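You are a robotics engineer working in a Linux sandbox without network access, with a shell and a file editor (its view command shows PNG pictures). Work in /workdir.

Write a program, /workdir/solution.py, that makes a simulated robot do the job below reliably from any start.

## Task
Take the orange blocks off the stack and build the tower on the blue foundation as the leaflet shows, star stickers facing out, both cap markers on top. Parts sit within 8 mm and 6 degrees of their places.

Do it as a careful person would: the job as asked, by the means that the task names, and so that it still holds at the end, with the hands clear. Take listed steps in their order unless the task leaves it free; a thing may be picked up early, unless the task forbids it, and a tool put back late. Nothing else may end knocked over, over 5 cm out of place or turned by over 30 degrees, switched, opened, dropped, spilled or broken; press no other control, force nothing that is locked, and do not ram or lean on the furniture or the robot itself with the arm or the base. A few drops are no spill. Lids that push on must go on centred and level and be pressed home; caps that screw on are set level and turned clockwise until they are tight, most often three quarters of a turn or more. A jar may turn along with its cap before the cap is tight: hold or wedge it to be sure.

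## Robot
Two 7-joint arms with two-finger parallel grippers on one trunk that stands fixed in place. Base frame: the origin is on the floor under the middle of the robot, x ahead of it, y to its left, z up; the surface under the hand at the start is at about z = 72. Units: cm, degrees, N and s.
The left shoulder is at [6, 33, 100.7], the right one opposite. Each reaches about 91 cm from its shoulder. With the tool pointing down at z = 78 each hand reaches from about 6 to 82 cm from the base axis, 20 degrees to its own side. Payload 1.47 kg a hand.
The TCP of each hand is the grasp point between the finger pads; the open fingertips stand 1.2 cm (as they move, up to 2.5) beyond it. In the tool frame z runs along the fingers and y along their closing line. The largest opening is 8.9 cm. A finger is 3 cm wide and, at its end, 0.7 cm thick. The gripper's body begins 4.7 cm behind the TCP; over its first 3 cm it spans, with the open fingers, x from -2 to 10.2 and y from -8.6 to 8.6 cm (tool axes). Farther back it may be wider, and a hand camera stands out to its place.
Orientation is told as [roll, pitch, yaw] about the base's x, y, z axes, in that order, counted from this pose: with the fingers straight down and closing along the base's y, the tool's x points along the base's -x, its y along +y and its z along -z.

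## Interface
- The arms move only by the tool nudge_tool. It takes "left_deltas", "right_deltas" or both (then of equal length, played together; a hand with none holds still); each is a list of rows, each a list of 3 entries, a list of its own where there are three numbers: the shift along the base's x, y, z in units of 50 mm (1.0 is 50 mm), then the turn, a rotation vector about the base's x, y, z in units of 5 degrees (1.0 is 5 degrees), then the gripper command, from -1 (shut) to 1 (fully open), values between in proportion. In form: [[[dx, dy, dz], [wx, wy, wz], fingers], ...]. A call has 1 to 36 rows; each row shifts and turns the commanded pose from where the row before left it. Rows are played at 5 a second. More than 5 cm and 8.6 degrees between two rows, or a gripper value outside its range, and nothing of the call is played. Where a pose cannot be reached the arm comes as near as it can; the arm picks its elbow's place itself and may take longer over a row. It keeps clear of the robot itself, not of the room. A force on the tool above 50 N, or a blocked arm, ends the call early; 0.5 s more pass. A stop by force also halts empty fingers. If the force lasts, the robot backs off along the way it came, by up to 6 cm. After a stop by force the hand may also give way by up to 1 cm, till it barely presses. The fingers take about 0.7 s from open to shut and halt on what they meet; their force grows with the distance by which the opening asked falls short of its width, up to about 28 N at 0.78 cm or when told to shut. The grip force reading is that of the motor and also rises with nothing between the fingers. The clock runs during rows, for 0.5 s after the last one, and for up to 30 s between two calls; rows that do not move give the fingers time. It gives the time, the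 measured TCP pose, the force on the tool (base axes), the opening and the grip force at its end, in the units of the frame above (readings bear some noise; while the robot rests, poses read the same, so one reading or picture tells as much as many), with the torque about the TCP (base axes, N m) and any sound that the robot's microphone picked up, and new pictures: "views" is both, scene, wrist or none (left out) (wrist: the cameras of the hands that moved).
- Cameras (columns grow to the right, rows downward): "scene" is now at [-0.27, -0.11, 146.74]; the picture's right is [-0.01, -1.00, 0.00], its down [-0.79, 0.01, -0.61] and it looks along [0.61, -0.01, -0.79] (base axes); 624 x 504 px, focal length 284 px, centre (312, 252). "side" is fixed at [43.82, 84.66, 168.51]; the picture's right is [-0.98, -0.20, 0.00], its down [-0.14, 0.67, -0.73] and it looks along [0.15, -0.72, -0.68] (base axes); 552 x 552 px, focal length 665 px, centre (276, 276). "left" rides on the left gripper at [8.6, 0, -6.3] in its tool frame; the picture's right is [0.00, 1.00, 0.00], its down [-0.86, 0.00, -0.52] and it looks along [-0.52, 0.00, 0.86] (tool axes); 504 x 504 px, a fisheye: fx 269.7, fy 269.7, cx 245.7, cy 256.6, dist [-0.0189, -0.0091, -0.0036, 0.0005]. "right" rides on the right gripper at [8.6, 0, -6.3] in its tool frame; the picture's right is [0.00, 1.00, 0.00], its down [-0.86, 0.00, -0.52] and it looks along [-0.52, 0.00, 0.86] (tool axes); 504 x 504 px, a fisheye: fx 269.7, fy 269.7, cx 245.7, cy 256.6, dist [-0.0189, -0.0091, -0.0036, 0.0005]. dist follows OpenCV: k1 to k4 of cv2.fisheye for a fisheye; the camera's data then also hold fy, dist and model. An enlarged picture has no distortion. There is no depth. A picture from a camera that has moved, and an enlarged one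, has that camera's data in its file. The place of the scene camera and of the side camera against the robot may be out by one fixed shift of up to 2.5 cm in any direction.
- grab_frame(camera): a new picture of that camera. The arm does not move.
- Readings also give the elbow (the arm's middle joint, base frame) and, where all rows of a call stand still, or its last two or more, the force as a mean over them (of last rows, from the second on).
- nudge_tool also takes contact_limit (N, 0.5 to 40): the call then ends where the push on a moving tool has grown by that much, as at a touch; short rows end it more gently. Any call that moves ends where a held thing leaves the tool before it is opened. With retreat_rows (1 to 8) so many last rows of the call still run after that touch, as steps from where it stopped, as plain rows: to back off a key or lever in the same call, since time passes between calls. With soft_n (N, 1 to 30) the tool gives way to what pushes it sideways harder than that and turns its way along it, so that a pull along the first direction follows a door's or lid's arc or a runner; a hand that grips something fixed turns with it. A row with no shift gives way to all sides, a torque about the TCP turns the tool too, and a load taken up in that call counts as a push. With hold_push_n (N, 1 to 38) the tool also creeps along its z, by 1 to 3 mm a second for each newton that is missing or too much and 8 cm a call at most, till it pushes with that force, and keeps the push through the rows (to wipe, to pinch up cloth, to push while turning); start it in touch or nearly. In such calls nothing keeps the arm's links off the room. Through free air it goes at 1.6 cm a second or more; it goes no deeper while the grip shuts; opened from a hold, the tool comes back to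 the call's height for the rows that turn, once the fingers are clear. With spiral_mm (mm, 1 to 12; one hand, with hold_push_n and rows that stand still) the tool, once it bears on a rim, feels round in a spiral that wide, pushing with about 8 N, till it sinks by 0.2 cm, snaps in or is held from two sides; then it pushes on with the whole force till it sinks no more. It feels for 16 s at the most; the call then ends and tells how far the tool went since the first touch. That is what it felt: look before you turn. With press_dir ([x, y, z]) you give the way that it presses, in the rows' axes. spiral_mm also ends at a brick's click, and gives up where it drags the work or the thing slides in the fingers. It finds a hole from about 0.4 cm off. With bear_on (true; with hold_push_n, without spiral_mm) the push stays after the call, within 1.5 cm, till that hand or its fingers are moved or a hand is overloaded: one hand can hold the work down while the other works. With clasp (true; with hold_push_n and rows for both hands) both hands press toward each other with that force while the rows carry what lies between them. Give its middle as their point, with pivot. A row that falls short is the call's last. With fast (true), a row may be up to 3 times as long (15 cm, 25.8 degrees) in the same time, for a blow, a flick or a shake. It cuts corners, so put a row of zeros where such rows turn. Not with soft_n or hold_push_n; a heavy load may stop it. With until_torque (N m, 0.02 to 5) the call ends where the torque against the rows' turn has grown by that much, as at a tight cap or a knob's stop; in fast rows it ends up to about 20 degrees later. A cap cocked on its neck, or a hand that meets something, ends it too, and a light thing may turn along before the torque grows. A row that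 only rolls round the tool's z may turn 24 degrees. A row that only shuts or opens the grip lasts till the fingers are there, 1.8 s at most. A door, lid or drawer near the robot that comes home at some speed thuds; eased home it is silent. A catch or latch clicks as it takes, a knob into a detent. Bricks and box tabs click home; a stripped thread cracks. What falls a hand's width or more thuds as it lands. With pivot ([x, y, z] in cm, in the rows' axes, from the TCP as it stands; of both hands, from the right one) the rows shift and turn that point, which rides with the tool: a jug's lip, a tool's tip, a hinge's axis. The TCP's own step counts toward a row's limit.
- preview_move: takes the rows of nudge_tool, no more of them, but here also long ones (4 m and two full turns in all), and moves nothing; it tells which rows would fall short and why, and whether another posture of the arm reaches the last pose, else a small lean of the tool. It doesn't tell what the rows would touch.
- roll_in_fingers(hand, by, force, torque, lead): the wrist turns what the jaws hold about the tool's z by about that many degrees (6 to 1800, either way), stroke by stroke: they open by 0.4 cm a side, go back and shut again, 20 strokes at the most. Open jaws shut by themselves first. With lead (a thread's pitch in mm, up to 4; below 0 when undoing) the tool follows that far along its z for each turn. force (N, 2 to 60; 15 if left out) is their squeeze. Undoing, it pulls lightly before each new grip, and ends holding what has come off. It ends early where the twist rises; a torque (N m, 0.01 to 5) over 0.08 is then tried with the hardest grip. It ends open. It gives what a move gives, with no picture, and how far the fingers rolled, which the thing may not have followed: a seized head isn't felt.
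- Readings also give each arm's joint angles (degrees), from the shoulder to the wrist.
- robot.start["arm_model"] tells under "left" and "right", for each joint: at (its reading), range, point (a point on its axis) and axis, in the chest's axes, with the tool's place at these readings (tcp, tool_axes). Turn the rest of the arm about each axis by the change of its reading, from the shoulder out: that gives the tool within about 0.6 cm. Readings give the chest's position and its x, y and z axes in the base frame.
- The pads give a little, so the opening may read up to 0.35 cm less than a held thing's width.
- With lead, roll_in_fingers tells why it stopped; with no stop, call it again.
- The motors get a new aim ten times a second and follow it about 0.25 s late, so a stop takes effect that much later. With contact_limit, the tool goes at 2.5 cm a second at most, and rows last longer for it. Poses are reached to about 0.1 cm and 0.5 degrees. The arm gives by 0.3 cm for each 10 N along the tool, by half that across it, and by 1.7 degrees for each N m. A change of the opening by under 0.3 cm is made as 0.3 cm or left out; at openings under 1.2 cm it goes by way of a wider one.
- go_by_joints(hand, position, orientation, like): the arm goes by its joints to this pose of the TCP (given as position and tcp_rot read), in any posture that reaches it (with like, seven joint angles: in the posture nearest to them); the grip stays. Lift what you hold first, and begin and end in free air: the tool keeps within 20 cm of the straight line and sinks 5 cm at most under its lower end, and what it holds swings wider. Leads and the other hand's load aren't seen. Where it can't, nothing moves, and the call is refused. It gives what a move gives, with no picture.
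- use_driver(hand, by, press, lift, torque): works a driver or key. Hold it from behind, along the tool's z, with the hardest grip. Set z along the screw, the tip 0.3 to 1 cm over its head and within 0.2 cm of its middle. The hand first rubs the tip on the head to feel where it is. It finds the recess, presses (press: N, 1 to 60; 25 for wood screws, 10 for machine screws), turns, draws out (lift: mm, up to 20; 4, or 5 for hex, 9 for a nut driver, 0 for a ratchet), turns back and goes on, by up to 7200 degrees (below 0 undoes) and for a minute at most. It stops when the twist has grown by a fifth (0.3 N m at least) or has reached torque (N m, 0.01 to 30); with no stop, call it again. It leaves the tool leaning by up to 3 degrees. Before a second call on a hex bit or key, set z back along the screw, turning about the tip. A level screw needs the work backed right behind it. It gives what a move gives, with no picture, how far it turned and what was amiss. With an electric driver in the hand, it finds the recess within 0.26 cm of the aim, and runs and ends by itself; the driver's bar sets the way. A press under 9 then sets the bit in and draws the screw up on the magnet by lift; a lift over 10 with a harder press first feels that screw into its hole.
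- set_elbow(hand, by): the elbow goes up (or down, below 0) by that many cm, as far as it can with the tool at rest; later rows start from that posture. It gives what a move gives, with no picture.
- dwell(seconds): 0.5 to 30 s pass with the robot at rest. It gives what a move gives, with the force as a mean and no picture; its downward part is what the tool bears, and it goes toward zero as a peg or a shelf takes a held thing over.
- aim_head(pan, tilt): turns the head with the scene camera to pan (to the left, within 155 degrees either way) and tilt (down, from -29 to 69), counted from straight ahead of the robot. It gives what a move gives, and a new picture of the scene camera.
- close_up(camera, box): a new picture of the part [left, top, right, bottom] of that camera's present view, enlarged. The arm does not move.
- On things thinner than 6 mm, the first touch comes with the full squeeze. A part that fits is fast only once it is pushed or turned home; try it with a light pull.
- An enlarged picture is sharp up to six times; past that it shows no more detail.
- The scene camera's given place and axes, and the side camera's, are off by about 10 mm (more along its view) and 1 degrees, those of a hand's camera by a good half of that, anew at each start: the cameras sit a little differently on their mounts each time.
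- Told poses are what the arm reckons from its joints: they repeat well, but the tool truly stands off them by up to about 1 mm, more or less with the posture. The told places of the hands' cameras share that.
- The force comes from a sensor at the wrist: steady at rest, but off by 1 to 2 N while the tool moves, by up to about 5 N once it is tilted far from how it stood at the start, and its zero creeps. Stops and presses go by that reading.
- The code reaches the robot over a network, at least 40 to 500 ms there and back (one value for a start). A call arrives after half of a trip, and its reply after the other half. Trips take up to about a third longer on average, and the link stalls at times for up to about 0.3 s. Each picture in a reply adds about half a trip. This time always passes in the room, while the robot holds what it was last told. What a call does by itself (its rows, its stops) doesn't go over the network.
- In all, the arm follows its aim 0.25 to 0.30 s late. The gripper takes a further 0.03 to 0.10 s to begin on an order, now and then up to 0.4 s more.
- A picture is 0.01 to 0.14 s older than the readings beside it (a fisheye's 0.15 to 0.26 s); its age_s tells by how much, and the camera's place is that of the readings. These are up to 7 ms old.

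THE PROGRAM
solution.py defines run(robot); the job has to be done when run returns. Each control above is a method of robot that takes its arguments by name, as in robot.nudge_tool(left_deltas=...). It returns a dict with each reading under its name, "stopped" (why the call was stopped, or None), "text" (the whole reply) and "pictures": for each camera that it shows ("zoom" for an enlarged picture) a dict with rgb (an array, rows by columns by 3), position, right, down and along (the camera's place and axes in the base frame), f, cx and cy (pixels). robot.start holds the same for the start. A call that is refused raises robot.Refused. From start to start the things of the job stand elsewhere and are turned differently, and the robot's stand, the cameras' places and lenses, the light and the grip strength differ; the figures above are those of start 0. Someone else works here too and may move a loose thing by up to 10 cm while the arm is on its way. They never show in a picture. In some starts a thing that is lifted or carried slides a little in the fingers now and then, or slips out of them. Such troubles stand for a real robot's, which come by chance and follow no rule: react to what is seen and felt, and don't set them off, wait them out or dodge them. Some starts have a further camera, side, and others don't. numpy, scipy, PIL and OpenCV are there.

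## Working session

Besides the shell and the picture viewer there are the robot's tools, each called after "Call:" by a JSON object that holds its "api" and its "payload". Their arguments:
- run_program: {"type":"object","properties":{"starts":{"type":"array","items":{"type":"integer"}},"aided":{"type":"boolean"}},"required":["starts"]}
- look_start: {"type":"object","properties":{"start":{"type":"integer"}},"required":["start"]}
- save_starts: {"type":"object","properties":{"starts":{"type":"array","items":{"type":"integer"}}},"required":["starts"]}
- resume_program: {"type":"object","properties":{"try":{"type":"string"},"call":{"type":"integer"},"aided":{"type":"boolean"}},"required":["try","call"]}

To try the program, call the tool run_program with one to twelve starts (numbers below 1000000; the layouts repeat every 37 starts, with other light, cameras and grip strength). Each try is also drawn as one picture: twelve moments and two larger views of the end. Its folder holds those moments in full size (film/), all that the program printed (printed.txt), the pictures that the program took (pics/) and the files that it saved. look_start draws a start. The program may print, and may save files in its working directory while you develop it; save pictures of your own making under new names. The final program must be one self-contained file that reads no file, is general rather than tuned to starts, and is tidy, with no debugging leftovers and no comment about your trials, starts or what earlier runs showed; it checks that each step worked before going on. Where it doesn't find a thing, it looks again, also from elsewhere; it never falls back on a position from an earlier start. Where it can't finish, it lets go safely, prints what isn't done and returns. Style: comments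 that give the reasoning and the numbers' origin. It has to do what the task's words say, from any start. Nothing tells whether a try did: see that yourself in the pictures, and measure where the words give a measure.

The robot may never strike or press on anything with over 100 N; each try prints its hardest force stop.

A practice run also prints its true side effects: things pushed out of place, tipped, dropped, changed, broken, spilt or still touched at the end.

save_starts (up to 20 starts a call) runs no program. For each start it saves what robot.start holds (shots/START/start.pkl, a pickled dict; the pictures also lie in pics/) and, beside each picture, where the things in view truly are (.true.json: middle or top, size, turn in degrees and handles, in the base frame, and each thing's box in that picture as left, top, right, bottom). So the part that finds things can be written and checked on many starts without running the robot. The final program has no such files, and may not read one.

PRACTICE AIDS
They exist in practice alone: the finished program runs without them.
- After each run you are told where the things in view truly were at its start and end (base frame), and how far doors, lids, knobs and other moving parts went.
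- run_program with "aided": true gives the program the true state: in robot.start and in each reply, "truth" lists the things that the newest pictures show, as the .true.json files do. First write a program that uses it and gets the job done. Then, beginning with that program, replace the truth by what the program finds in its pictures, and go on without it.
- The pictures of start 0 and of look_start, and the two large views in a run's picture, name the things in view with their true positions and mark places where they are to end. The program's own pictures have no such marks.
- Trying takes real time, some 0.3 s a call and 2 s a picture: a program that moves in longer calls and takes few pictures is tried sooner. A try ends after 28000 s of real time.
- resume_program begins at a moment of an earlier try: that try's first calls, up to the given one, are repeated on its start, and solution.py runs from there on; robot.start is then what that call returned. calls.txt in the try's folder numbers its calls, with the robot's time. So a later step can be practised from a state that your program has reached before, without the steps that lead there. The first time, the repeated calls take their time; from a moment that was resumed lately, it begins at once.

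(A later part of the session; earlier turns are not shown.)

```bash
cd /workdir && cat src/10_head.py
```

```text
"""Builds the leaflet's block tower on the blue foundation.

The blocks are wider than the jaws open, so each is carried by one stud, and each cap by one wall.
Everything is found with the two hand cameras, by fitting the known shapes to the pictures.
Each carry is planned from what was last seen; the part and its place are measured again from near by, it is lowered
by touch, and checked. After each of the leaflet's steps, and after any mishap, the whole table is looked over anew.
Units are cm and degrees; a pose is a 4 x 4 matrix in the base frame.
"""
import collections
import contextlib
import itertools

import cv2
import numpy as np
from scipy import ndimage
from scipy.spatial.transform import Rotation

# Sizes of the kit, as measured on it. A part's frame lies in the middle of its underside, x along its length.
PITCH = 10.3                     # from stud to stud
STUD_HEIGHT = 2.5
STUD_WIDTH = 5.3                 # near its foot, where the pads take it
SOCKET = 6.0                     # the square holes in an underside
CAP_WALL = 0.8
BODY = {'block': (20.3, 10.1, 10.2), 'cap': (8.6, 8.6, 9.4),
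        'foundation': (43.7, 23.0, 3.0), 'stack': (43.7, 33.4, 3.0)}
STUD_GRID = {'block': (2, 1), 'cap': (0, 0), 'foundation': (4, 2), 'stack': (4, 3)}
LEAFLET = (19.3, 42.0, 26.5)     # an easel: depth, width, height; its print faces its -x ...
LEAFLET_LEAN = 30.0              # ... and leans back by this much
PLATE, LAYER = BODY['foundation'][2], BODY['block'][2]
TABLE = 72.0                     # its height, as the task gives it

HANDS = ('left', 'right')
DOWN = np.diag([-1.0, 1.0, -1.0])    # the tool's axes at roll = pitch = yaw = 0


def other_hand(hand):
    return HANDS[hand == HANDS[0]]


class Trouble(Exception):
    """A step did not go as planned; the hand is free again and the step may be tried anew."""


class GiveUp(Exception):
    """The job cannot be finished."""


# ---------------------------------------------------------------- poses

def pose(rotation=np.eye(3), position=(0, 0, 0)):
    T = np.eye(4)
    T[:3, :3], T[:3, 3] = rotation, position
    return T


def turn(vector):
    """The rotation matrix of a rotation vector in degrees."""
    return Rotation.from_rotvec(np.asarray(vector, float), degrees=True).as_matrix()


def turn_vector(matrix):
    return Rotation.from_matrix(matrix).as_rotvec(degrees=True)


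def upright(x, y, z, yaw=0.0):
    return pose(turn([0, 0, yaw]), (x, y, z))


def yaw_of(T):
    return np.degrees(np.arctan2(T[1, 0], T[0, 0]))


def tilt_of(T):
    return np.degrees(np.arccos(np.clip(T[2, 2], -1, 1)))


def inverse(T):
    return np.linalg.inv(T)


def apply(T, points):
    """Points (n x 3) through one pose or a stack of poses."""
    return np.asarray(points) @ np.swapaxes(T[..., :3, :3], -1, -2) + T[..., None, :3, 3]


def shifted(T, offset):
    out = np.array(T, float)
    out[..., :3, 3] += offset
    return out


def raised(T, height):
    return shifted(T, (0, 0, height))


def difference(A, B):
    """The distance and the angle between two poses."""
    return np.linalg.norm(A[:3, 3] - B[:3, 3]), np.linalg.norm(turn_vector(A[:3, :3] @ B[:3, :3].T))


def near(A, B, distance, angle):
    return bool(np.all(np.less(difference(A, B), (distance, angle))))


def between(A, B, share):
    spin = turn_vector(B[:3, :3] @ A[:3, :3].T)
    return pose(turn(share * spin) @ A[:3, :3], A[:3, 3] + share * (B[:3, 3] - A[:3, 3]))


def grid(*axes):
    return np.array(list(itertools.product(*axes)), float).reshape(-1, len(axes))


def wrap(angle, period=360.0):
    return (angle + period / 2) % period - period / 2


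# ---------------------------------------------------------------- the things on the table

class Part:
    """A block, cap, plate or the leaflet. A starred block has its sticker on its -y side."""

    def __init__(self, kind, T, starred=False, plate=None):
        self.kind, self.T, self.starred = kind, T, starred
        self.plate = plate           # the plate that it stands on and would move with
        self.handled = False         # whether it has left the place where it stood at first

    def studs(self):
        """The middles of the studs' feet, in the part's frame."""
        nx, ny = STUD_GRID[self.kind]
        return grid((np.arange(nx) - (nx - 1) / 2) * PITCH, (np.arange(ny) - (ny - 1) / 2) * PITCH,
                    [BODY[self.kind][2]])

    def sockets(self):
        return self.studs() * (1, 1, 0) if self.kind == 'block' else np.zeros((1, 3))

    def astray(self):
        """Whether it neither sits on studs nor stands upright on the table."""
        return self.plate is None and (tilt_of(self.T) > 0.1 or self.T[2, 3] > TABLE + 0.1)

    def boxes(self):
        """The solid as boxes in the part's frame: middles and half sizes, the body first."""
        if self.kind == 'leaflet':
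            depth, width, height = LEAFLET
            tops = height * np.arange(1, 7) / 6      # the easel as a staircase that encloses it
            back = (tops - tops[0]) * np.tan(np.radians(LEAFLET_LEAN))
            half = np.c_[(depth - back) / 2, np.full(6, width / 2), tops / 2]
            return np.c_[back / 2, np.zeros(6), tops / 2], half
        size = np.array(BODY[self.kind])
        studs = self.studs() + (0, 0, STUD_HEIGHT / 2)
        stud = np.array([STUD_WIDTH, STUD_WIDTH, STUD_HEIGHT]) / 2
        return np.vstack([size * (0, 0, 0.5), studs]), np.vstack([size / 2] + [stud] * len(studs))

    def level_axis(self):
        """The direction over the table of the part's x or y, whichever lies more level."""
        axis = self.T[:2, np.argmin(abs(self.T[2, :2]))]
        return axis / np.linalg.norm(axis)

    def middle(self):
        return apply(self.T, [(0, 0, BODY[self.kind][2] / 2)])[0]

    def skin(self):
        """Points on the body's faces, closer together than a stud is wide, and near the corners of the studs' tops."""
        size = np.array(BODY[self.kind])
        points = grid(*(np.linspace(-0.5, 0.5, int(length / 4.5) + 2) for length in size))
        return np.vstack([(points[abs(points).max(1) == 0.5] + (0, 0, 0.5)) * size,
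                          *(self.studs() + corner for corner in grid([-2, 2], [-2, 2], [STUD_HEIGHT]))])

    def pierced_by(self, other):
        """How deep another part reaches into this one's body, other than into a socket or a cap's mouth."""
        points = apply(inverse(self.T) @ other.T, other.skin())
        middle, half = (box[0] for box in self.boxes())
        hollow = (abs(points[:, None, :2] - self.sockets()[:, :2]).max(2) < SOCKET / 2).any(1)
        hollow &= (points[:, 2] < 2 * STUD_HEIGHT) | (self.kind == 'cap')
        return (half - abs(points - middle)).min(1)[~hollow].max(initial=0)


class Obstacles:
    """Parts as upright prisms that reach down to the table: nothing is ever passed from below."""

    def __init__(self, parts, table, walls):
        self.table, self.walls = table, walls        # the walls' x ahead and y to the right
        rows = []
        for part in parts:
            middles, halves = part.boxes()
            along = part.level_axis()
            axes = np.array([[*along, 0], [-along[1], along[0], 0], [0, 0, 1]])
            middles, halves = apply(part.T, middles), halves @ abs(axes @ part.T[:3, :3]).T
            rows += [(*m[:2], *along, *h[:2], m[2] + h[2]) for m, h in zip(middles, halves)]
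        self.prisms = np.array(rows, np.float32).reshape(-1, 7)
        self.top = self.prisms[:, 6].max(initial=table)

    def lift_needed(self, points, radii):
        """How far each set of balls (... x n x 3) must rise to be clear; below 0 where it is clear."""
        points, radii = points.astype(np.float32), np.asarray(radii, np.float32)
        need = self.table + radii - points[..., 2]
        for x, y, cos, sin, half_x, half_y, top in self.prisms:
            dx, dy = points[..., 0] - x, points[..., 1] - y
            out_x = np.maximum(abs(dx * cos + dy * sin) - half_x, 0)
            out_y = np.maximum(abs(dy * cos - dx * sin) - half_y, 0)
            inside = radii ** 2 - out_x ** 2 - out_y ** 2
            need = np.maximum(need, np.where(inside >= 0, top + np.sqrt(abs(inside)) - points[..., 2], -99))
        walled = (points[..., 0] + radii > self.walls[0]) | (points[..., 1] - radii < self.walls[1])
        return np.where(walled, 99, need).max(-1)

    def leave_room(self, part, T):
        """Whether an upright part could stand at a pose with nothing but studs in its way."""
        underside = part.skin()[part.skin()[:, 2] == 0]
        return self.lift_needed(apply(T, underside - 0.8 * np.sign(underside) + (0, 0, STUD_HEIGHT + 0.5)), 0.05) < 0


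class World:
    """What is known of the things on the table."""

    def __init__(self):
        self.parts = []
        self.foundation = self.stack = None
        self.walls = (88, -68)       # x ahead and y to the right: at the least, the robot's own elbow room
        self.surveyed = {}           # each plate's pose, as first measured since it last moved

    def obstacles(self, skip=None):
        if not self.parts:           # nothing is known yet, but nothing of the kit is higher than the leaflet
            return Obstacles([], TABLE + LEAFLET[2] + 1, (88, -90))
        return Obstacles([part for part in self.parts if part is not skip], TABLE, self.walls)

    def note_walls(self):
        """The walls lie beyond everything that has been seen on the table."""
        corners = np.vstack([apply(part.T, middle + half * grid(*[(-1, 1)] * 3))
                             for part in self.parts for middle, half in zip(*part.boxes())])
        self.walls = (max(corners[:, 0].max() + 2.5, self.walls[0]), min(corners[:, 1].min() - 2.5, self.walls[1]))

    def table_top(self):
        """The least and the greatest x and y at which the middle of a part may lie safely on the table.

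        The table stands square to the robot, so it surely fills the rectangle round the plates and the middles of
        the other things on it. A part's middle is kept 3 cm inside that.
        """
        feet = np.vstack([apply(part.T, part.skin()) if part in (self.stack, self.foundation) else part.T[:3, 3]
                          for part in self.parts if part.plate is None and not part.astray()])
        return feet.min(0)[:2] + 3, feet.max(0)[:2] - 3

    def bases(self):
        """The plates, and the blocks and caps that sit on no plate."""
        return [part for part in self.parts if part.plate is None and part.kind != 'leaflet']

    def group(self, base):
        """A thing, and all that stands on it."""
        return [base] + [part for part in self.parts if part.plate is base]

    def move(self, base, T):
        change = T @ inverse(base.T)
        for part in self.group(base):
            part.T = change @ part.T

    def unmoved(self, plate):
        """Whether a plate is where it was, to within thrice what two measurements of it may differ."""
        return plate in self.surveyed and near(plate.T, self.surveyed[plate], 0.9, 2.5)

    def covered(self, part):
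        """Whether something lies on a part that stands upright."""
        return not part.astray() and not self.obstacles(part).leave_room(part, raised(part.T, BODY[part.kind][2]))

    def clash(self, part, sink=0.0):
        """How deep a part lies in the table or in any other part, once it has sunk by so much."""
        probe = Part(part.kind, raised(part.T, -sink))
        others = [other for other in self.parts if other is not part and other.kind != 'leaflet']
        return max([TABLE - apply(probe.T, probe.skin())[:, 2].min()] +
                   [a.pierced_by(b) for other in others for a, b in ((probe, other), (other, probe))])

    def unlikely(self, part):
        """By how many cm a part lies in something or floats over it, beyond what a fit may be off."""
        return max(self.clash(part) - 0.8, 0) + max(1.2 - self.clash(part, 2.0), 0)

    def seats(self, part):
        """All poses in which free studs would take a part, each as a plate and the pose in its frame."""
        for plate in (self.stack, self.foundation):
            tops = {}                # the highest stud over each stud of the plate
            for other in self.group(plate):
                if other is not part:
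                    relative, blocked = inverse(plate.T) @ other.T, other.kind == 'cap'
                    for x, y, z in apply(relative, other.sockets() if blocked else other.studs()):
                        key = (round(2 * x / PITCH), round(2 * y / PITCH))
                        height = np.inf if blocked else PLATE + LAYER * round((z - PLATE) / LAYER)
                        tops[key] = max(tops.get(key, 0), height)
            for a, b in itertools.combinations(tops, 2) if part.kind == 'block' else zip(tops, tops):
                if tops[a] == tops[b] < np.inf and abs(a[0] - b[0]) + abs(a[1] - b[1]) <= 2:
                    for yaw in (0, 90, 180, 270) if a == b else (90, 270) if a[0] == b[0] else (0, 180):
                        yield plate, upright((a[0] + b[0]) * PITCH / 4, (a[1] + b[1]) * PITCH / 4, tops[a], yaw)

    def seat_of(self, part):
        """The plate on whose studs a part sits, if any. One that rides on a stud is 2.5 cm high or 7 degrees off."""
        for plate in (self.stack, self.foundation):
            gaps = apply(part.T, part.sockets())[:, None, :2] - apply(plate.T, plate.studs())[:, :2]
            if tilt_of(part.T) < 4 and abs(wrap(part.T[2, 3] - TABLE - PLATE, LAYER)) < 1 and \
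                    np.linalg.norm(gaps, axis=2).min(1).max() < 1.2:
                return plate
        return None

    def centre(self, part):
        """Puts a part that sits on studs in the middle of its play, from where a fit finds it best."""
        seat = inverse(part.plate.T) @ part.T
        x, y = seat[:2, 3] - wrap(seat[:2, 3], PITCH / 2)
        part.T = part.plate.T @ upright(x, y, seat[2, 3], yaw_of(seat) - wrap(yaw_of(seat), 90))

    def settle(self, part):
        """Levels a part that sits on studs or stands on the table. A fallen cap's x is made to lie level."""
        (x, y, z), part.plate = part.T[:3, 3], self.seat_of(part)
        if part.plate:
            part.T = upright(x, y, z - wrap(z - TABLE - PLATE, LAYER), yaw_of(part.T))
        elif tilt_of(part.T) < 4 and z < TABLE + 1:
            part.T = upright(x, y, TABLE, yaw_of(part.T))
        elif part.kind == 'cap' and abs(part.T[2, 0]) > abs(part.T[2, 1]):
            part.T = part.T @ upright(0, 0, 0, 90)
```

```bash
cd /workdir && cat src/20_motion.py src/22_joints.py src/25_arm.py
```

```text
# ---------------------------------------------------------------- reach and free paths

def fingertip(gap):
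    """How far the fingertips stand beyond the TCP: 1.2 cm when open, 2.5 cm when shut, on an arc."""
    return np.interp(gap, [0, 3, 5.3, 7.1, 8.9], [2.5, 2.4, 2.1, 1.75, 1.2])


def body_points(gap):
    """Points on the hull of the hand in the tool frame, taken from pictures of it; the fingers are left out."""
    return np.vstack([grid([-1, 1], [-gap / 2 - 4.1, gap / 2 + 4.1], [-5.6]),       # knuckles
                      grid([-2.1, 2.1], [-4.8, 0, 4.8], [-4.7]),                    # body
                      grid([-2.9, 2.9], [-4.8, 0, 4.8], [-10]),
                      grid([-3.6, 3.6], [-4.5, 0, 4.5], [-14, -18, -22, -27]),      # flange and last link
                      grid([-5.3], [-2.2, 2.2], [-7.8, -11.4]),                     # the box on its back
                      grid([7.5, 10.2], [-1.4, 1.4], [-6.2, -9.5])])                # camera


def finger_points(gap):
    return grid([-1.5, 1.5], [-gap / 2 - 1.1, 0, gap / 2 + 1.1], [fingertip(gap), -2])


def hand_points(gap):
    return np.vstack([body_points(gap), finger_points(gap)])


def to_coordinates(T):
    """A tool pose as x, y, z, yaw and the two parts of its lean; a carried part stays level as yaw runs."""
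    M = T[:3, :3] @ DOWN
    quaternion = Rotation.from_matrix(M).as_quat()
    yaw = wrap(2 * np.degrees(np.arctan2(quaternion[2], quaternion[3])))
    return np.r_[T[:3, 3], yaw, turn_vector(turn([0, 0, -yaw]) @ M)[:2]]


def to_poses(coordinates):
    c = np.atleast_2d(coordinates)
    zero = np.zeros(len(c))
    T = np.tile(np.eye(4), (len(c), 1, 1))
    T[:, :3, :3] = turn(np.c_[zero, zero, c[:, 3]]) @ turn(np.c_[c[:, 4:], zero]) @ DOWN
    T[:, :3, 3] = c[:, :3]
    return T


# Weights that make cm and degrees comparable: a row may take 5 cm or 8.6 degrees.
EFFORT = np.array([1, 1, 1, 0.5, 0.5, 0.5])


def measured(path):
    """The length of a path of coordinates, and a function that gives its points at any distances along it."""
    run = np.r_[0, np.cumsum(np.linalg.norm(np.diff(path, axis=0) * EFFORT, axis=1) + 1e-6)]
    return run[-1], lambda distance: np.stack([np.interp(distance, run, column) for column in path.T], 1)


def along(path):
    """Poses about 2.5 cm apart along a path of coordinates."""
    length, at = measured(path)
    return to_poses(at(np.linspace(0, length, int(length / 2.5) + 2)))


class Reach:
    """What one arm can reach, from the link lengths in robot.start['arm_model']."""
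    SPARE = 0.6          # cm kept from the full stretch
    NEAREST = 22.0       # cm from shoulder to wrist, below which the arm folds onto itself
    TRUNK = 36.0         # nearer than this x, a carried block could swing against the robot's trunk
    ACROSS = 25.0        # a wrist that goes farther past the robot's middle meets the other arm where it is parked
    NECK = (12.0, 22.0)  # between the shoulders, a wrist nearer than this x and y would meet the neck
    ROLL_GAP = 18.0      # the last joint stops 5 degrees short of camera-to-shoulder; the rest is for the elbow's swing

    def __init__(self, start, hand):
        self.joints = Joints(start, hand)
        self.shoulder, elbow, wrist = self.joints.points[[1, 3, 5]]
        tool_z, tcp = self.joints.tool[:3, 2], self.joints.tool[:3, 3]
        self.upper, self.fore = np.linalg.norm(elbow - self.shoulder), np.linalg.norm(wrist - elbow)
        self.behind = (tcp - wrist) @ tool_z                 # the wrist lies this far behind the TCP ...
        self.aside = np.linalg.norm(tcp - wrist - self.behind * tool_z)    # ... and this far off its axis

    def wrist(self, T):
        """The wrist's place nearest the shoulder, and its bearing round the tool's z from the camera."""
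        on_axis = T[..., :3, 3] - self.behind * T[..., :3, 2]
        x, y = (np.sum((self.shoulder - on_axis) * T[..., :3, k], -1) for k in (0, 1))
        roll = np.arctan2(y, x)
        side = np.cos(roll)[..., None] * T[..., :3, 0] + np.sin(roll)[..., None] * T[..., :3, 1]
        return on_axis + self.aside * side, np.degrees(roll)

    def spare(self, T):
        """The stretch left at each pose, in cm; below 0 where it is out of reach."""
        wrist, roll = self.wrist(T)
        distance = np.linalg.norm(wrist - self.shoulder, axis=-1)
        spare = self.upper + self.fore - self.SPARE - distance
        across = -wrist[..., 1] * np.sign(self.shoulder[1])
        free = across < np.where(wrist[..., 0] > self.NECK[0], self.ACROSS, -self.NECK[1])
        return np.where(free & (distance > self.NEAREST) & (abs(roll) > self.ROLL_GAP), spare, -99)

    def balls(self, T, points, margin):
        """Balls round the given tool points and along the forearm, with the elbow up."""
        wrist = self.wrist(T)[0]
        line = wrist - self.shoulder
        distance = np.linalg.norm(line, axis=-1, keepdims=True)
        line = line / distance
        up = np.array([0, 0, 1.0]) - line * line[..., 2:]
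        up /= np.linalg.norm(up, axis=-1, keepdims=True)
        along = (self.upper ** 2 - self.fore ** 2 + distance ** 2) / (2 * distance)
        elbow = self.shoulder + along * line + np.sqrt(np.maximum(self.upper ** 2 - along ** 2, 0)) * up
        # The elbow swings as it likes, so only half of its height over the line is counted on.
        elbow = (elbow + self.shoulder + along * line) / 2
        forearm = np.stack([wrist + share * (elbow - wrist) for share in (0, 0.2, 0.4, 0.6, 0.8)], -2)
        radii = np.r_[np.zeros(len(points)), np.full(5, 6.0)] + margin
        return np.concatenate([apply(T, points), forearm], -2), radii

    def clear(self, T, points, obstacles, margin):
        return obstacles.lift_needed(*self.balls(T, points, margin)) <= 0

    def perch(self, T, obstacles):
        """A pose over T, or nearer the shoulder, that is high enough to be left or reached by the joints.

        Such a move may sink by 5 cm, and the fingertips stand 2.5 cm lower still.
        """
        T = raised(T, max(obstacles.top + 9 - T[2, 3], 0))
        outward = np.r_[T[:2, 3] - self.shoulder[:2], 0]
        radius = np.linalg.norm(outward)
        poses = shifted([T] * 20, np.outer(np.linspace(min(radius, 62), 30, 20) / radius - 1, outward))
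        return poses[np.argmax(self.spare(poses) > 2)]

    def routes(self, start, goal, points, obstacles, margin, headroom):
        """Free paths between two poses as rows of coordinates, the plainest first.

        After the straight line come ways that are straight or bent over the ground, and as low as they can be:
        the height follows what has to be passed, plus as much of the headroom as the arm can reach.
        """
        a, b = to_coordinates(start), to_coordinates(goal)
        short = wrap(b[3] - a[3])
        line = np.array([a, np.r_[b[:3], a[3] + short, b[4:]]])
        if (self.spare(along(line)) >= -0.2).all() and self.clear(along(line), points, obstacles, margin + 1).all():
            yield line
        inward = self.shoulder[:2] - (a[:2] + b[:2]) / 2
        inward /= np.linalg.norm(inward)
        timings = ((0, 1), (0.25, 0.75), (0, 0.5), (0.5, 1))          # when along the way the hand turns
        spins = (short, short - 360 * np.sign(short))                 # the last joint may have to go the long way round
        for bend, spin, (begin, end) in itertools.product((0, 8, 16, 26, -10), spins, timings):
            step = np.r_[b[:2] - a[:2], 0, spin, b[4:] - a[4:]]
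            s = np.linspace(0, 1, int((np.linalg.norm(step * EFFORT) + 2 * abs(bend)) / 1.5) + 3)
            path = a + np.outer(s, step)
            path[:, 3:] = a[3:] + np.outer(np.clip((s - begin) / (end - begin), 0, 1), step[3:])
            path[:, :2] += np.outer(np.sin(np.pi * s) * bend, inward)
            path[:, 0] = np.maximum(path[:, 0], min(a[0], b[0], self.TRUNK))
            path[:, 2] = min(a[2], b[2])
            path = self._with_heights(path, a[2], b[2], points, obstacles, margin, headroom)
            if path is not None:
                yield path

    def route(self, angles, start, goal, points, obstacles, margin, headroom):
        """The first free path that the arm can follow with ease from this posture, else the best one, or None."""
        best, most = None, -0.1
        for path in itertools.islice(self.routes(start, goal, points, obstacles, margin, headroom), 12):
            room = self.joints.room(angles[None], along(path), obstacles)[0]
            if room > most:
                best, most = path, room
            if most > 0.5:
                break
        return best

    def _with_heights(self, path, first, last, points, obstacles, margin, headroom):
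        """A way over the ground, given the heights that keep it clear and in reach; None if there are none."""
        T = to_poses(path)
        if (abs(self.wrist(T)[1]) < self.ROLL_GAP).any():
            return None
        need = path[:, 2] + obstacles.lift_needed(*self.balls(T, points, margin))
        need = ndimage.maximum_filter1d(need, 3)          # covers what lies between two samples
        need[[0, -1]] = np.maximum(need[[0, -1]], (first - headroom, last - headroom))
        # Rise once and sink once, with no dips between.
        hull = np.minimum(np.maximum.accumulate(need), np.maximum.accumulate(need[::-1])[::-1])
        lowest = np.maximum(hull, min(first, last))
        # Ramps in place of the steps, and the headroom, are added at each point as far as the arm reaches there.
        distance = abs(np.subtract.outer(*[np.arange(len(path))] * 2))
        wanted = np.maximum((hull + headroom - 3.0 * distance).max(1), lowest)
        heights = np.minimum(lowest + np.arange(0, 12, 0.4)[:, None], wanted)
        trials = shifted([T] * len(heights), (heights - path[:, 2])[..., None] * (0, 0, 1))
        height = np.where(self.spare(trials) > 0.3, heights, lowest).max(0)
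        out = np.vstack([path[:1], path, path[-1:]])
        out[:, 2] = np.r_[first, max(height[0], first), height[1:-1], max(height[-1], last), last]
        T = to_poses(out[1:-1])
        fine = (self.spare(T) >= -0.2).all() and self.clear(T, points, obstacles, margin - 0.3).all()
        return out if fine else None


def timed(path, speed):
    """The path cut into calls of at most 34 rows, which speed up and slow down gently and ease round corners."""
    length, at = measured(path)
    gain = 1.0           # cm per row per row: 0.25 m/s^2, far too little to swing a block in the fingers
    for calls in itertools.count(1):
        pieces = []
        for begin, end in itertools.pairwise(np.linspace(0, length, calls + 1)):
            s = np.linspace(begin, end, int((end - begin) / 0.25) + 3)
            kink = np.linalg.norm((at(s - 1.5) + at(s + 1.5) - 2 * at(s)) * EFFORT, axis=1)
            limit = np.minimum(speed, 2.0 / (kink + 1e-6))
            limit[[0, -1]] = min(speed, 0.3)
            v = np.sqrt((limit ** 2 + 2 * gain * abs(s[:, None] - s)).min(1))
            clock = np.r_[0, np.cumsum(2 * np.diff(s) / (v[1:] + v[:-1]))]
            pieces.append(at(np.interp(np.linspace(0, clock[-1], int(clock[-1]) + 2), clock, s)))
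        if max(map(len, pieces)) <= 35:
            return [to_poses(piece) for piece in pieces]



class Joints:
    """An arm's joints, from robot.start['arm_model'], to foresee what posture a path will leave it in.

    The arm follows rows with the least joint motion, so its posture depends on the whole way it has come.
    """

    def __init__(self, start, hand):
        model = start['arm_model'][hand]
        chest = pose(np.array(start['chest axes']).T, start['chest position'])
        self.rest, self.range = np.array(model['at']), np.array(model['range'])
        self.points = apply(chest, model['point'])
        self.axes = np.array(model['axis']) @ chest[:3, :3].T
        self.axes /= np.linalg.norm(self.axes, axis=1, keepdims=True)
        self.tool = chest @ pose(Rotation.from_matrix(np.array(model['tool_axes']).T).as_matrix(), model['tcp'])
        self.twists = np.zeros((7, 4, 4))
        self.twists[:, :3, :3] = np.cross(np.eye(3), self.axes[:, None])
        self.twists[:, :3, 3] = np.cross(self.points, self.axes)

    def forward(self, angles):
        """The tool's pose, and each joint's point and axis, for one set of angles or a stack of them."""
        change = np.radians(angles - self.rest)[..., None, None]
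        links = np.eye(4) + np.sin(change) * self.twists + (1 - np.cos(change)) * (self.twists @ self.twists)
        for k in range(1, 7):
            links[..., k, :, :] = links[..., k - 1, :, :] @ links[..., k, :, :]
        points = (links[..., :3, :3] @ self.points[..., None])[..., 0] + links[..., :3, 3]
        return links[..., 6, :, :] @ self.tool, points, (links[..., :3, :3] @ self.axes[..., None])[..., 0]

    def toward(self, angles, goals, free=np.ones(7)):
        """One step of least joint motion (in metres and radians, as the arm weighs them) for a stack of postures."""
        T, points, axes = self.forward(angles)
        miss = np.c_[(goals[..., :3, 3] - T[:, :3, 3]) / 100,
                     np.radians(turn_vector(goals[..., :3, :3] @ T[:, :3, :3].swapaxes(1, 2)))]
        effect = np.concatenate([np.cross(axes, T[:, None, :3, 3] - points) / 100, axes], -1) * free[:, None]
        damped = effect.swapaxes(1, 2) @ effect + 1e-5 * np.eye(6)
        step = np.degrees(effect @ np.linalg.solve(damped, miss[..., None]))[..., 0]
        return angles + step / np.maximum(abs(step).max(1, keepdims=True) / 20, 1)

    def postures(self, T, swings):
        """Postures that reach a pose with the elbow up, swung aside by each of these angles of the third joint."""
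        x, y = (T[:3, 3] - 20 * T[:3, 2] - self.points[0])[:2]           # about where the wrist is
        heading, mirror = np.degrees(np.arctan2(y, x)), np.sign(self.axes[0, 2])
        roll = wrap(heading - to_coordinates(T)[3] + 180)
        angles = np.array([(mirror * heading, 10, swing, 100, 0, 70, mirror * roll) for swing in swings])
        for _ in range(20):
            angles = self.toward(angles, T, np.array([1, 1, 0, 1, 1, 1, 1.0]))
        return wrap(angles)

    def balls(self, angles):
        """Balls round the elbow, forearm and wrist. The housings stand out 10 cm along their joints' axes."""
        _, points, axes = self.forward(angles)
        elbow, wrist = points[..., 3, :], points[..., 5, :]
        tube = wrist + np.sum((elbow - wrist) * axes[..., 4, :], -1, keepdims=True) * axes[..., 4, :]
        balls = [wrist + share * (end - wrist) for end in (elbow, tube) for share in (0.2, 0.4, 0.6, 0.8)]
        housings = ((elbow, 3), (0.75 * elbow + 0.25 * wrist, 3), (wrist, 5), (0.8 * wrist + 0.2 * tube, 5))
        balls += [point + side * axes[..., joint, :] for side in (-4, 4) for point, joint in housings]
        return np.stack(balls, -2), np.full(len(balls), 6.0)

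    def clear_between(self, first, last, obstacles):
        """Whether the hand and the links pass clear of things as all joints turn evenly between two postures."""
        angles = np.linspace(first, last, 25)[3:]          # wherever the arm is now, it may leave
        hand = apply(self.forward(angles)[0], hand_points(OPEN))
        return max(obstacles.lift_needed(hand, 1.5).max(), obstacles.lift_needed(*self.balls(angles)).max()) < 0

    def room(self, starts, poses, obstacles):
        """How freely the arm gets along closely spaced poses from each posture: 1 is ample, below 0 it fails."""
        angles = [starts]
        for T in poses:
            angles.append(self.toward(self.toward(angles[-1], T), T))
        angles = np.array(angles[1:])
        ends = np.minimum(angles - self.range[:, 0], self.range[:, 1] - angles).min((0, 2))
        miss = np.linalg.norm(self.forward(angles)[0][..., :3, 3] - poses[:, None, :3, 3], axis=-1).max(0)
        whirl = abs(np.diff(angles[..., ::2], axis=0)).max((0, 2))     # large near a singular posture
        clearance = -obstacles.lift_needed(*self.balls(angles)).max(0)
        return np.min([(ends - 3) / 15, (0.8 - miss) / 0.5, (20 - whirl) / 10, clearance / 4, np.ones(len(ends))], 0)

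    def posture(self, poses, obstacles):
        """The best posture from which to go along these poses, and its room."""
        swings = np.arange(-60, 61, 15)
        starts = self.postures(poses[0], swings)
        room = self.room(starts, poses, obstacles)
        best = np.argmax(room - abs(swings) / 300)
        return starts[best], room[best]


# ---------------------------------------------------------------- moving an arm

OPEN = 8.9                       # the largest opening of the jaws
BRISK, STEADY, SLOW = 4.0, 3.0, 0.8      # cm per row: empty, carrying, and close to things
# Pushes (N) that count as a touch. The force reads up to 2 N off while the tool moves, so the lightest is twice that.
# A part is seated with a little more, to slide it down its studs, and an empty hand may just brush a stud or a rim.
LIGHT, SEATING, BUMP = 4, 5, 7


class Arm:
    """One arm, with its latest readings."""

    def __init__(self, robot, hand):
        self.robot, self.hand, self.reach = robot, hand, Reach(robot.start, hand)
        self.load = self.held = None     # the part in the fingers, and its pose in the tool frame ...
        self.swung = False               # ... which is only a guess if the part may have swung between the pads
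        self.note(robot.start)
        self.aim = self.T            # the commanded pose, from which the next rows count
        self.opening = OPEN          # the commanded opening

    def note(self, reply):
        tilt = Rotation.from_euler('xyz', reply[f'{self.hand}_tcp_rot'], degrees=True).as_matrix()
        self.T = pose(tilt @ DOWN, reply[f'{self.hand}_position'])
        self.gap = reply[f'{self.hand}_finger_gap']
        self.angles = np.array(reply[f'{self.hand}_joint angles'], float)
        if self.load:
            self.load.T = self.T @ self.held

    def settle(self, aim):
        """The tool scatters round its aim by 0.1 cm and 0.5 degrees; only a clear miss is taken over in full."""
        distance, angle = difference(aim, self.T)
        self.aim = between(aim, self.T, 1.0 if distance > 0.5 or angle > 2 else 0.25)

    def play(self, poses, **options):
        """One call through the given poses. Returns why it was stopped, or None."""
        poses = [self.aim, *poses]
        fingers = float(np.clip(2 * self.opening / OPEN - 1, -1, 1))
        rows = [[((B[:3, 3] - A[:3, 3]) / 5).tolist(), (turn_vector(B[:3, :3] @ A[:3, :3].T) / 5).tolist(), fingers]
                for A, B in itertools.pairwise(poses)]
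        try:
            reply = self.robot.nudge_tool(**{f'{self.hand}_deltas': rows}, **options)
        except self.robot.Refused as why:
            raise Trouble(f'the {self.hand} arm refused a move: {why}') from why
        self.note(reply)
        aim = poses[-1]
        if reply['stopped']:         # the command then stays where the tool got to on its way
            passed = [between(A, B, share) for A, B in itertools.pairwise(poses) for share in np.linspace(0, 1, 9)]
            aim = min(passed, key=lambda P: np.dot(difference(P, self.T), (1, 0.3)))
        self.settle(aim)
        if self.load and (self.gap < CAP_WALL / 2 or 'left the tool' in (reply['stopped'] or '')):
            kind, self.load = self.load.kind, None
            raise Trouble(f'a {kind} slipped out of the {self.hand} hand')
        return reply['stopped']

    def through(self, poses):
        """One call through free air."""
        stopped = self.play(poses)
        if stopped:
            raise Trouble(f'the {self.hand} arm was stopped: {stopped}')
        distance, angle = difference(self.T, poses[-1])
        if distance > 1.5 or angle > 4:
            raise Trouble(f'the {self.hand} arm fell short by {distance:.1f} cm and {angle:.0f} degrees')

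    def follow(self, path, speed):
        for piece in timed(path, speed):
            self.through(piece[1:])

    def swing(self, angles):
        """Goes by the joints to a posture. Returns whether it got there."""
        goal = self.reach.joints.forward(angles)[0]
        try:
            reply = self.robot.go_by_joints(
                hand=self.hand, position=goal[:3, 3].tolist(), like=angles.tolist(),
                orientation=Rotation.from_matrix(goal[:3, :3] @ DOWN).as_euler('xyz', degrees=True).tolist())
        except self.robot.Refused:
            return False
        self.note(reply)
        self.settle(goal)
        return not reply['stopped']

    def legs(self, goals, step):
        """Poses along straight legs from the commanded pose through the goals."""
        poses = []
        for A, B in itertools.pairwise([self.aim, *goals]):
            count = int(max(np.multiply(difference(A, B), (1, 0.5))) / step) + 1
            poses += [between(A, B, k / count) for k in range(1, count + 1)]
        return poses if len(poses) <= 36 else self.legs(goals, 1.2 * step)

    def feel(self, goals, force):
        """Goes through nearby poses and stops at a touch of that force. Returns why it stopped, or None."""
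        return self.play(self.legs(goals, 0.45), contact_limit=force)     # guarded rows go 0.5 cm at most

    def glide(self, goals, speed=SLOW):
        """Goes through nearby poses in free air."""
        self.through(self.legs(goals, speed))

    def jaws(self, opening):
        self.opening = opening
        self.play([self.aim] * 2)    # the first row lasts till the fingers are there, the second lets them settle

    def set_down(self):
        """Lowers the load, if there is one, till it bears on whatever is below, and opens the jaws a little."""
        if self.load:
            with contextlib.suppress(Trouble):
                self.feel([raised(self.aim, TABLE - self.aim[2, 3])], SEATING)
            self.load = None
            self.jaws(min(self.gap + 2.5, OPEN))
```

```bash
cd /workdir && cat src/36_eyes.py src/34_search.py
```

```text
# ---------------------------------------------------------------- keeping track of the things

# How far off a pose may be before a fit, in cm and degrees along and about the thing's axes.
FLAT = (1, 1, 0, 0, 0, 2)                        # a thing that stands on the table ...
STILL = (0.15, 0.15, 0, 0, 0, 0.4)               # ... and has not moved since it was last measured
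LOOSE = (0.6, 0.6, 0.6, 4, 4, 4)                 # a part that lies anyhow
PLAY = (0.15, 0.15, 0, 0, 0, 0.5)                # a part on studs
GRIPPED = (0.2, 0.05, 0.1, 0.3, 0.3, 0.3)        # a part between the pads, in the tool's axes ...
SWUNG = (0.6, 0.1, 0.6, 1, 5, 1)                 # ... once it has swung about their closing line ...
SLID = (0, 0, 0.8, 0, 0, 0)                      # ... and as it slides down under its weight
MOUNT = (0.7, 0.7, 0.7, 0.5, 0.5, 0.5)           # a camera on its mount, as the task gives it
WIDE, NARROW = (2.0, 1.2, 0.7, 0.5), (1.5, 0.9, 0.55, 0.4)     # how far edges are looked for, round by round
SEARCHED = ((20, -90), (105, 90))                # x and y of all that the arms could reach, and some more


def full_stack():
    """The stack as it comes: six blocks, the starred ones at its side, and four more on top."""
    plate = Part('stack', np.eye(4))
    return [plate] + [Part('block', upright(x * PITCH, y * PITCH, PLATE + layer * LAYER), y < 0, plate)
                      for layer in (0, 1) for x in (-1, 1) for y in (-1, 0, 1)[layer:]]


class Eyes:
    """Keeps the world in step with what the hand cameras show."""

    def __init__(self, robot, world, arms):
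        self.robot, self.world, self.arms = robot, world, arms
        self.cameras, self.calibrated = {}, False
        self.random = np.random.default_rng(0)

    def look(self, arm):
        picture = self.robot.grab_frame(camera=arm.hand)['pictures'][arm.hand]
        if arm.hand not in self.cameras:
            self.cameras[arm.hand] = Camera(picture)
        return View(picture, self.cameras[arm.hand], arm, self.arms[other_hand(arm.hand)])

    def loads(self):
        return {arm.load: arm for arm in self.arms.values()}

    def anywhere(self, count, turns=180):
        """Random upright poses all over the table."""
        poses = np.tile(np.eye(4), (count, 1, 1))
        poses[:, :3, :3] = turn(np.outer(self.random.uniform(-turns, turns, count), (0, 0, 1)))
        poses[:, :2, 3], poses[:, 2, 3] = self.random.uniform(*SEARCHED, (count, 2)), TABLE
        return poses

    def locate(self, views, group, seeds, miss=1.0):
        """The upright pose near the seeds that suits a group's colours best, and the share of it that shows there."""
        evidence = Evidence(views, [part for part in self.world.parts if part not in group], miss=miss)
        spacing = 3 if group[0].kind == 'cap' else 5.2
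        T = evolve(evidence.merit(group, spacing), seeds, np.zeros(3), (3, 3, 0, 0, 0, 12), self.random)
        gain, filled = evidence.weigh(surface(group, spacing), T[None])
        return T, gain[0] / (filled[0] + 300)

    def fit(self, views, bases, reaches, spread, extra=()):
        """Fits the edges of some things and of all that stands on them. Returns the edges found."""
        parts, freedoms = [], [*extra] + [Freedom([view], [view.slack] * 6) for view in views]
        for base in bases:
            group, arm = self.world.group(base), self.loads().get(base)
            parts += group
            if arm:
                freedoms += [Freedom(group, SWUNG if arm.swung else GRIPPED, arm.T), Freedom(group, SLID, np.eye(4))]
            else:
                freedoms += [Freedom(group, LOOSE if base.astray() else spread, base.T)]
                freedoms += [Freedom([part], PLAY) for part in group[1:] if not self.world.covered(part)]
        return adjust(list(itertools.product(views, parts)), self.world.parts, freedoms, reaches)

    def doubts(self, views, parts):
        """For each part, the pixels where the views show another colour than its own, and all its pixels."""
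        evidence = Evidence(views, self.world.parts, hit=0.0, blur=1, rim=5)       # colours mix where they meet
        gain, filled = np.hstack([evidence.weigh(surface([part], 1.5), part.T[None]) for part in parts])
        return -gain, filled + 100

    def unseen(self, views, found, parts):
        """The parts whose edges or colours are not where they should be. Highlights upset a single view more."""
        return [part for part, against, filled in zip(parts, *self.doubts(views, parts))
                for share, hoped in [agreement(found, [part])]
                if (share < 0.3 and hoped > 15) or against > filled * (0.1 if len(views) > 2 else 0.25)]

    def rate(self, views, found, base):
        """How well a fit of a thing explains the views.

        An edge that is found counts for it and one that is missed against it, also on the other parts, which
        the thing may hide. A hundred pixels of colour weigh as much as 1 cm of edge.
        """
        world, group = self.world, self.world.group(base)
        others = [part for part in world.parts if part not in group]
        rest = [(view, part, measure(view, part, world.parts, NARROW[-1]))
                for view in views for part in others if part.kind != 'leaflet']
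        share, hoped = agreement(found + rest, world.parts)
        colour = Evidence(views, others).weigh(surface(group, 1.5), base.T[None])[0][0]
        unlikely = 0 if base in self.loads() else world.unlikely(base)
        return (share - 0.4) * hoped + colour / 100 - 10 * len(views) * unlikely

    def choose(self, views, base, poses, rate=None):
        """Fits a thing from each of these poses and keeps the best fit. The first pose, where it was, is favoured."""
        things, rate = self.world.parts + views, rate or self.rate
        before, trials = [thing.T for thing in things], []
        for T in poses:
            self.world.move(base, T)
            found = self.fit(views, [base], NARROW, FLAT if trials else STILL)
            after = [thing.T for thing in things]
            for view, old in zip(views, before[-len(views):]):
                view.T = old
            if not trials or not near(base.T, poses[0], 1.0, 3):
                merit = rate(views, found, base) if len(poses) > 1 else 0
                trials.append((merit + 2 * len(views) * (not trials), found, after))
            for thing, old in zip(things, before):
                thing.T = old
        _, found, after = max(trials, key=lambda trial: trial[0])
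        for thing, new in zip(things, after):
            thing.T = new
        return found

    def follow(self, views, base):
        """Fits a thing where it was, or where someone has pushed it to, which is at most 10 cm away."""
        seeds = scattered([base.T] * 1500, np.zeros(3), (6, 6, 0, 0, 0, 15), self.random)
        T = self.locate(views, self.world.group(base), seeds)[0]
        if base.kind == 'cap':       # a quarter turn leaves it the same
            T = upright(*T[:3, 3], yaw_of(base.T) + wrap(yaw_of(T) - yaw_of(base.T), 90))
        # Farther off, what seems to be this block or cap is rather another one; each plate has a colour of its own.
        elsewhere = (base.kind not in GRIPS or near(base.T, T, 13, 360)) and not near(base.T, T, 1, 4)
        return self.choose(views, base, [base.T, T] if elsewhere else [base.T])

    def shows(self, views, found, base):
        """Whether a plate and what stands on it show where they are held to be. Much of them may be hidden."""
        group = self.world.group(base)
        against, filled = self.doubts(views, group)
        return agreement(found, group)[0] > 0.2 and against.sum() < 0.15 * filled.sum()

    def confirm(self, views, part):
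        """Measures a part's or a plate's pose from near by. Returns whether it shows."""
        base = part.plate or part
        seats = {other: inverse(base.T) @ other.T for other in self.world.group(base)[1:] if other is not part}
        found = self.follow(views, base)
        shows = base.kind in GRIPS or self.shows(views, found, base)
        shows = shows and not (part.kind in GRIPS and self.unseen(views, found, [part]))
        for other, seat in seats.items():            # the others are seen too poorly from here to be corrected
            other.T = base.T @ seat
        return shows

    def check_grip(self, views, arm):
        """Measures how the load sits in the fingers, where it may have slid or swung. Returns whether it shows."""
        part, tips = arm.load, arm.T @ upright(0, 0, fingertip(arm.gap))
        swings = [tips @ pose(turn([0, angle, 0])) @ inverse(tips) @ part.T for angle in (12, -12, 24, -24, 36, -36)]
        found = self.choose(views, part, [part.T] + (swings if arm.swung else [raised(part.T, -1.5)]))
        shows = not self.unseen(views, found, [part])
        arm.held = inverse(arm.T) @ part.T if shows else arm.held
        return shows

    def discover(self, views):
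        """Finds the kit, and by it how the cameras sit on their mounts. Returns the things that do not show."""
        world, missing = self.world, []
        world.parts = []
        for group in [full_stack()] + [[Part(kind, np.eye(4))] for kind in ('foundation', 'cap', 'cap')]:
            T, share = self.locate(views, group, self.anywhere(4000 if group[0].kind == 'cap' else 1500))
            world.parts += group
            world.move(group[0], T)
            missing += group[:1] if share < 0.25 else []
        bases = world.bases()
        world.stack, world.foundation = bases[:2]
        if missing:
            return missing
        if world.foundation.T[1, 0] > 0:             # its x is to run to the robot's right, as in the leaflet
            world.move(world.foundation, world.foundation.T @ upright(0, 0, 0, 180))
        mounts = {camera: Freedom([view for view in views if view.camera is camera], MOUNT)
                  for camera in self.cameras.values()}
        self.fit(views, bases, WIDE, FLAT, mounts.values())
        for camera, freedom in mounts.items():
            camera.mount = freedom.motion()
        self.calibrated = True
        # The leaflet faces the robot. Its print is small and blurred, so a miss on it counts for little.
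        leaflet = Part('leaflet', np.eye(4))
        leaflet.T = self.locate(views, [leaflet], self.anywhere(30000, 40), 0.2)[0]
        world.parts.append(leaflet)
        return self.review(views)

    def turn_right(self, views, part):
        """Of the ways in which a part could fill the same place, keeps that whose studs and holes show best."""
        def rate(views, found, part):
            return len(views) * (200 * agreement(found, [part])[0] - 10 * self.world.unlikely(part))

        turns = list(turn(np.outer((0, 90, 180, 270), (1, 0, 0))))
        if part.kind == 'cap':
            turns += [turn([0, 90, 0]), turn([0, -90, 0])]
        elif part.starred:
            turns += [R @ turn([0, 0, 180]) for R in turns]
        centre = part.boxes()[0][0]
        return self.choose(views, part, [part.T @ pose(R, centre - R @ centre) for R in turns], rate)

    def find(self, views, part):
        """Searches for a block or cap that may lie anyhow, ever farther from where it was. Returns whether it shows."""
        world, centre = self.world, part.boxes()[0][0]
        merit = Evidence(views, [other for other in world.parts if other is not part]).merit([part], 2.3)
        seats = np.array([plate.T @ T for plate, T in world.seats(part)])
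        last, guesses = part.T, list(seats[np.argsort(-merit(seats))[:4]])
        for spread in (8, 15, 25, 45):
            seeds = scattered([last] * 4000, centre, (spread, spread, 0, 90, 90, 90), self.random)
            heights = self.random.uniform(TABLE + 4, max(last[2, 3], TABLE) + 15, 4000)
            seeds[:, 2, 3] += heights - apply(seeds, [centre])[:, 0, 2]
            guesses.append(evolve(merit, seeds, centre, (3, 3, 3, 20, 20, 20), self.random))
            found, guesses = self.choose(views, part, [part.T] + guesses), []
            if not world.seat_of(part):
                found = self.turn_right(views, part)
            if agreement(found, [part])[0] > 0.65 and not self.unseen(views, found, [part]):
                return True
        return not self.unseen(views, found, [part]) and world.unlikely(part) < 0.7

    def recover(self, views, lost):
        """Puts parts back into the world where the views show them. Returns those that do not show."""
        world, missing = self.world, []
        world.parts = [part for part in world.parts if part not in lost]
        for part in sorted(lost, key=lambda part: (part.kind, not part.starred)):
            last = part.T
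            part.plate, part.T = None, raised(last, 0.2)
            world.parts.append(part)
            if self.find(views, part):
                world.settle(part)
            else:
                part.T = last
                missing.append(world.parts.pop())
        return missing

    def review(self, views, doubtful=()):
        """Checks every thing against views of the whole table. Returns those that do not show anywhere."""
        world = self.world
        lost = [part for part in doubtful if part.kind in GRIPS]
        world.parts = [part for part in world.parts if part not in lost]
        for part in filter(lambda part: part.plate, world.parts):
            world.centre(part)
        for base in world.bases():
            self.follow(views, base)
        # A dropped part is looked for first, as it may hide others; what it has knocked over comes after.
        missing = self.recover(views, lost)
        found = self.fit(views, world.bases(), NARROW[2:], STILL)
        for plate in (world.stack, world.foundation):
            if not self.shows(views, found, plate):
                missing.append(plate)
            elif world.unmoved(plate):               # the blocks hide most of it, so it is measured no better now
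                plate.T = world.surveyed[plate]
            else:
                world.surveyed[plate] = plate.T
        return missing + self.recover(views, self.unseen(
            views, found, [part for part in world.parts if part.kind in GRIPS and not world.covered(part)]))


# ---------------------------------------------------------------- finding a thing that may be anywhere

# The leaflet's coloured pictures: colour, middle (to the left and up the page) and half size.
PRINT = ((BLUE, 15.1, 19.3, 2.8, 0.8), (ORANGE, 4.9, 20.2, 3.2, 1.0), (ORANGE, -5.8, 21.1, 2.8, 0.9),
         (ORANGE, -15.3, 20.6, 3.0, 1.0), (ORANGE, 14.9, 8.6, 1.2, 0.9), (ORANGE, -5.4, 5.8, 3.0, 1.6),
         (ORANGE, -15.5, 6.5, 3.5, 1.5))
PATCH = np.dtype([('point', np.float32, 3), ('area', np.float32, 3), ('colour', int)])    # area: along the normal


def surface(parts, spacing):
    """Small coloured patches all over the outside of some parts, in the frame of the first."""
    if parts[0].kind == 'leaflet':
        page = upright(-LEAFLET[0] / 2, 0, 0) @ pose(turn([0, LEAFLET_LEAN, 0]))
        return np.array([(apply(page, [(0, y + u * wide, up + v * high)])[0], -page[:3, 0] * wide * high / 2, colour)
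                         for colour, y, up, wide, high in PRINT
                         for u, v in grid([-0.9, -0.3, 0.3, 0.9], [-0.7, 0.7])], PATCH)
    rows, frames = [], [inverse(parts[0].T) @ part.T for part in parts]
    for part, T in zip(parts, frames):
        for (number, (middle, half)), axis, sign in itertools.product(enumerate(zip(*part.boxes())), range(3), (-1, 1)):
            if number or part.kind in GRIPS or (axis, sign) == (2, 1):       # a plate's sides are black
                normal = sign * np.eye(3)[axis]
                counts = np.where(normal, 1, np.ceil(2 * half / spacing)).astype(int)
                points = middle + half * (normal + grid(*[(np.arange(n) + 0.5) * 2 / n - 1 for n in counts]))
                sticker = part.starred & (points[:, 1] < STICKER_WRAP - BODY['block'][1] / 2) & (normal[2] >= 0) & \
                    (abs(points[:, 0]) < BODY['block'][0] / 2 - STICKER_END)
                area = T[:3, :3] @ normal * np.prod(np.delete(2 * half / counts, axis))
                colours = np.where(sticker, DARK, COLOUR[part.kind])
                rows += [(point, area, colour) for point, colour in zip(apply(T, points), colours)]
    patches = np.array(rows, PATCH)
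    outside = patches['point'] + 0.5 * patches['area'] / np.linalg.norm(patches['area'], axis=1, keepdims=True)
    for part, T in zip(parts, frames):
        middles, halves = part.boxes()
        free = ~(abs(apply(inverse(T), outside)[:, None] - middles) < halves + 0.2).all(2).any(1)
        patches, outside = patches[free], outside[free]
    return patches


class Evidence:
    """What some views show beyond the parts that are already accounted for."""
    # Classes that tell neither for nor against a colour: deep shade, highlights, and the red plate's glow.
    SILENT = {ORANGE: (RED, PALE), BLUE: (DARK, ORANGE), PURPLE: (DARK, RED), RED: (ORANGE, PALE), DARK: (OTHER, RED)}

    def __init__(self, views, parts, hit=1.0, miss=1.0, blur=9, rim=1):
        self.views, self.parts, self.depths, self.gains = views, parts, [], []
        for view in views:
            depth, known = view.render(parts)
            leaflet = np.isfinite(depth) & (known == COLOUR['leaflet'])      # its print has all the colours
            gain = np.zeros((*depth.shape, BLIND), np.float32)
            for colour, silent in self.SILENT.items():
                explained = cv2.dilate(np.uint8((known == colour) | leaflet), np.ones((3, 3))) > 0
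                wrong = cv2.erode(np.uint8(~np.isin(view.classes, (colour, *silent))), np.ones((rim, rim)))
                gain[..., colour] = hit * ((view.classes == colour) & ~explained) - miss * wrong
            self.depths.append(np.where(view.classes == BLIND, 0, depth))
            self.gains.append(cv2.blur(gain, (blur, blur)))

    def weigh(self, patches, poses):
        """For a shape at each pose: the pixels that it would explain less those against it, and all that it fills."""
        gain, filled = np.zeros((2, len(poses)))
        for view, depth, gains in zip(self.views, self.depths, self.gains):
            for some in np.array_split(np.arange(len(poses)), len(poses) * len(patches) // 100000 + 1):
                seen = np.float32(inverse(view.T) @ poses[some])
                points = apply(seen, patches['point'])
                facing = -np.einsum('hnk,hnk->hn', points, patches['area'] @ seen[:, :3, :3].swapaxes(1, 2))
                which, patch = np.nonzero(facing > 0)
                points = points[which, patch]
                distance = np.sqrt(np.einsum('nk,nk->n', points, points))
                rows, columns = view.camera.index(view.camera.pixels(points))
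                # A very near patch fills many pixels but is judged by one, so it counts as if it were 35 cm away.
                area = facing[which, patch] / distance * view.camera.focal.prod() / np.maximum(distance, 35) ** 2
                area *= distance < depth[rows, columns] + 0.5
                gain[some] += np.bincount(which, area * gains[rows, columns, patches['colour'][patch]], len(some))
                filled[some] += np.bincount(which, area, len(some))
        return gain, filled

    def overlap(self, part, poses):
        """How deep the part's body would lie in the table or in other parts at each of the poses, on average."""
        middle, half = (box[0] for box in part.boxes())
        points = np.float32(apply(poses, middle + half * grid(*[np.linspace(-0.95, 0.95, n) for n in (6, 4, 4)])))
        depth = np.maximum(TABLE - points[..., 2], 0)
        for other in self.parts:
            middle, half = (np.float32(box[0]) for box in other.boxes())
            near = np.linalg.norm(poses[:, :3, 3] - other.T[:3, 3], axis=1) < 45
            inside = half - abs(apply(np.float32(inverse(other.T)), points[near]) - middle)
            depth[near] = np.maximum(depth[near], inside.min(2))
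        return depth.mean(1)

    def merit(self, group, spacing):
        """A function that rates poses for a group of parts."""
        patches = surface(group, spacing)

        def rate(poses):
            gain, filled = self.weigh(patches, poses)
            return gain - filled * self.overlap(group[0], poses)
        return rate


def scattered(poses, centre, spread, random):
    """The poses, each shifted and turned about its own centre by about these cm and degrees in the room's axes."""
    noise = random.normal(size=(len(poses), 6)) * spread
    out = np.array(poses)
    middle = apply(out, [centre])[:, 0]
    out[:, :3, :3] = turn(noise[:, 3:]) @ out[:, :3, :3]
    out[:, :3, 3] = middle + noise[:, :3] - out[:, :3, :3] @ centre
    return out


def evolve(merit, seeds, centre, spread, random):
    """The best pose near the seeds: the best few are varied again and again, each time a little less."""
    poses, merits = seeds, merit(seeds)
    for scale in np.geomspace(1, 0.06, 12):
        best = np.argsort(-merits)[:30]
        new = scattered(np.repeat(poses[best], 10, 0), centre, scale * np.array(spread), random)
        poses, merits = np.concatenate([poses[best], new]), np.r_[merits[best], merit(new)]
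    return poses[merits.argmax()]
```

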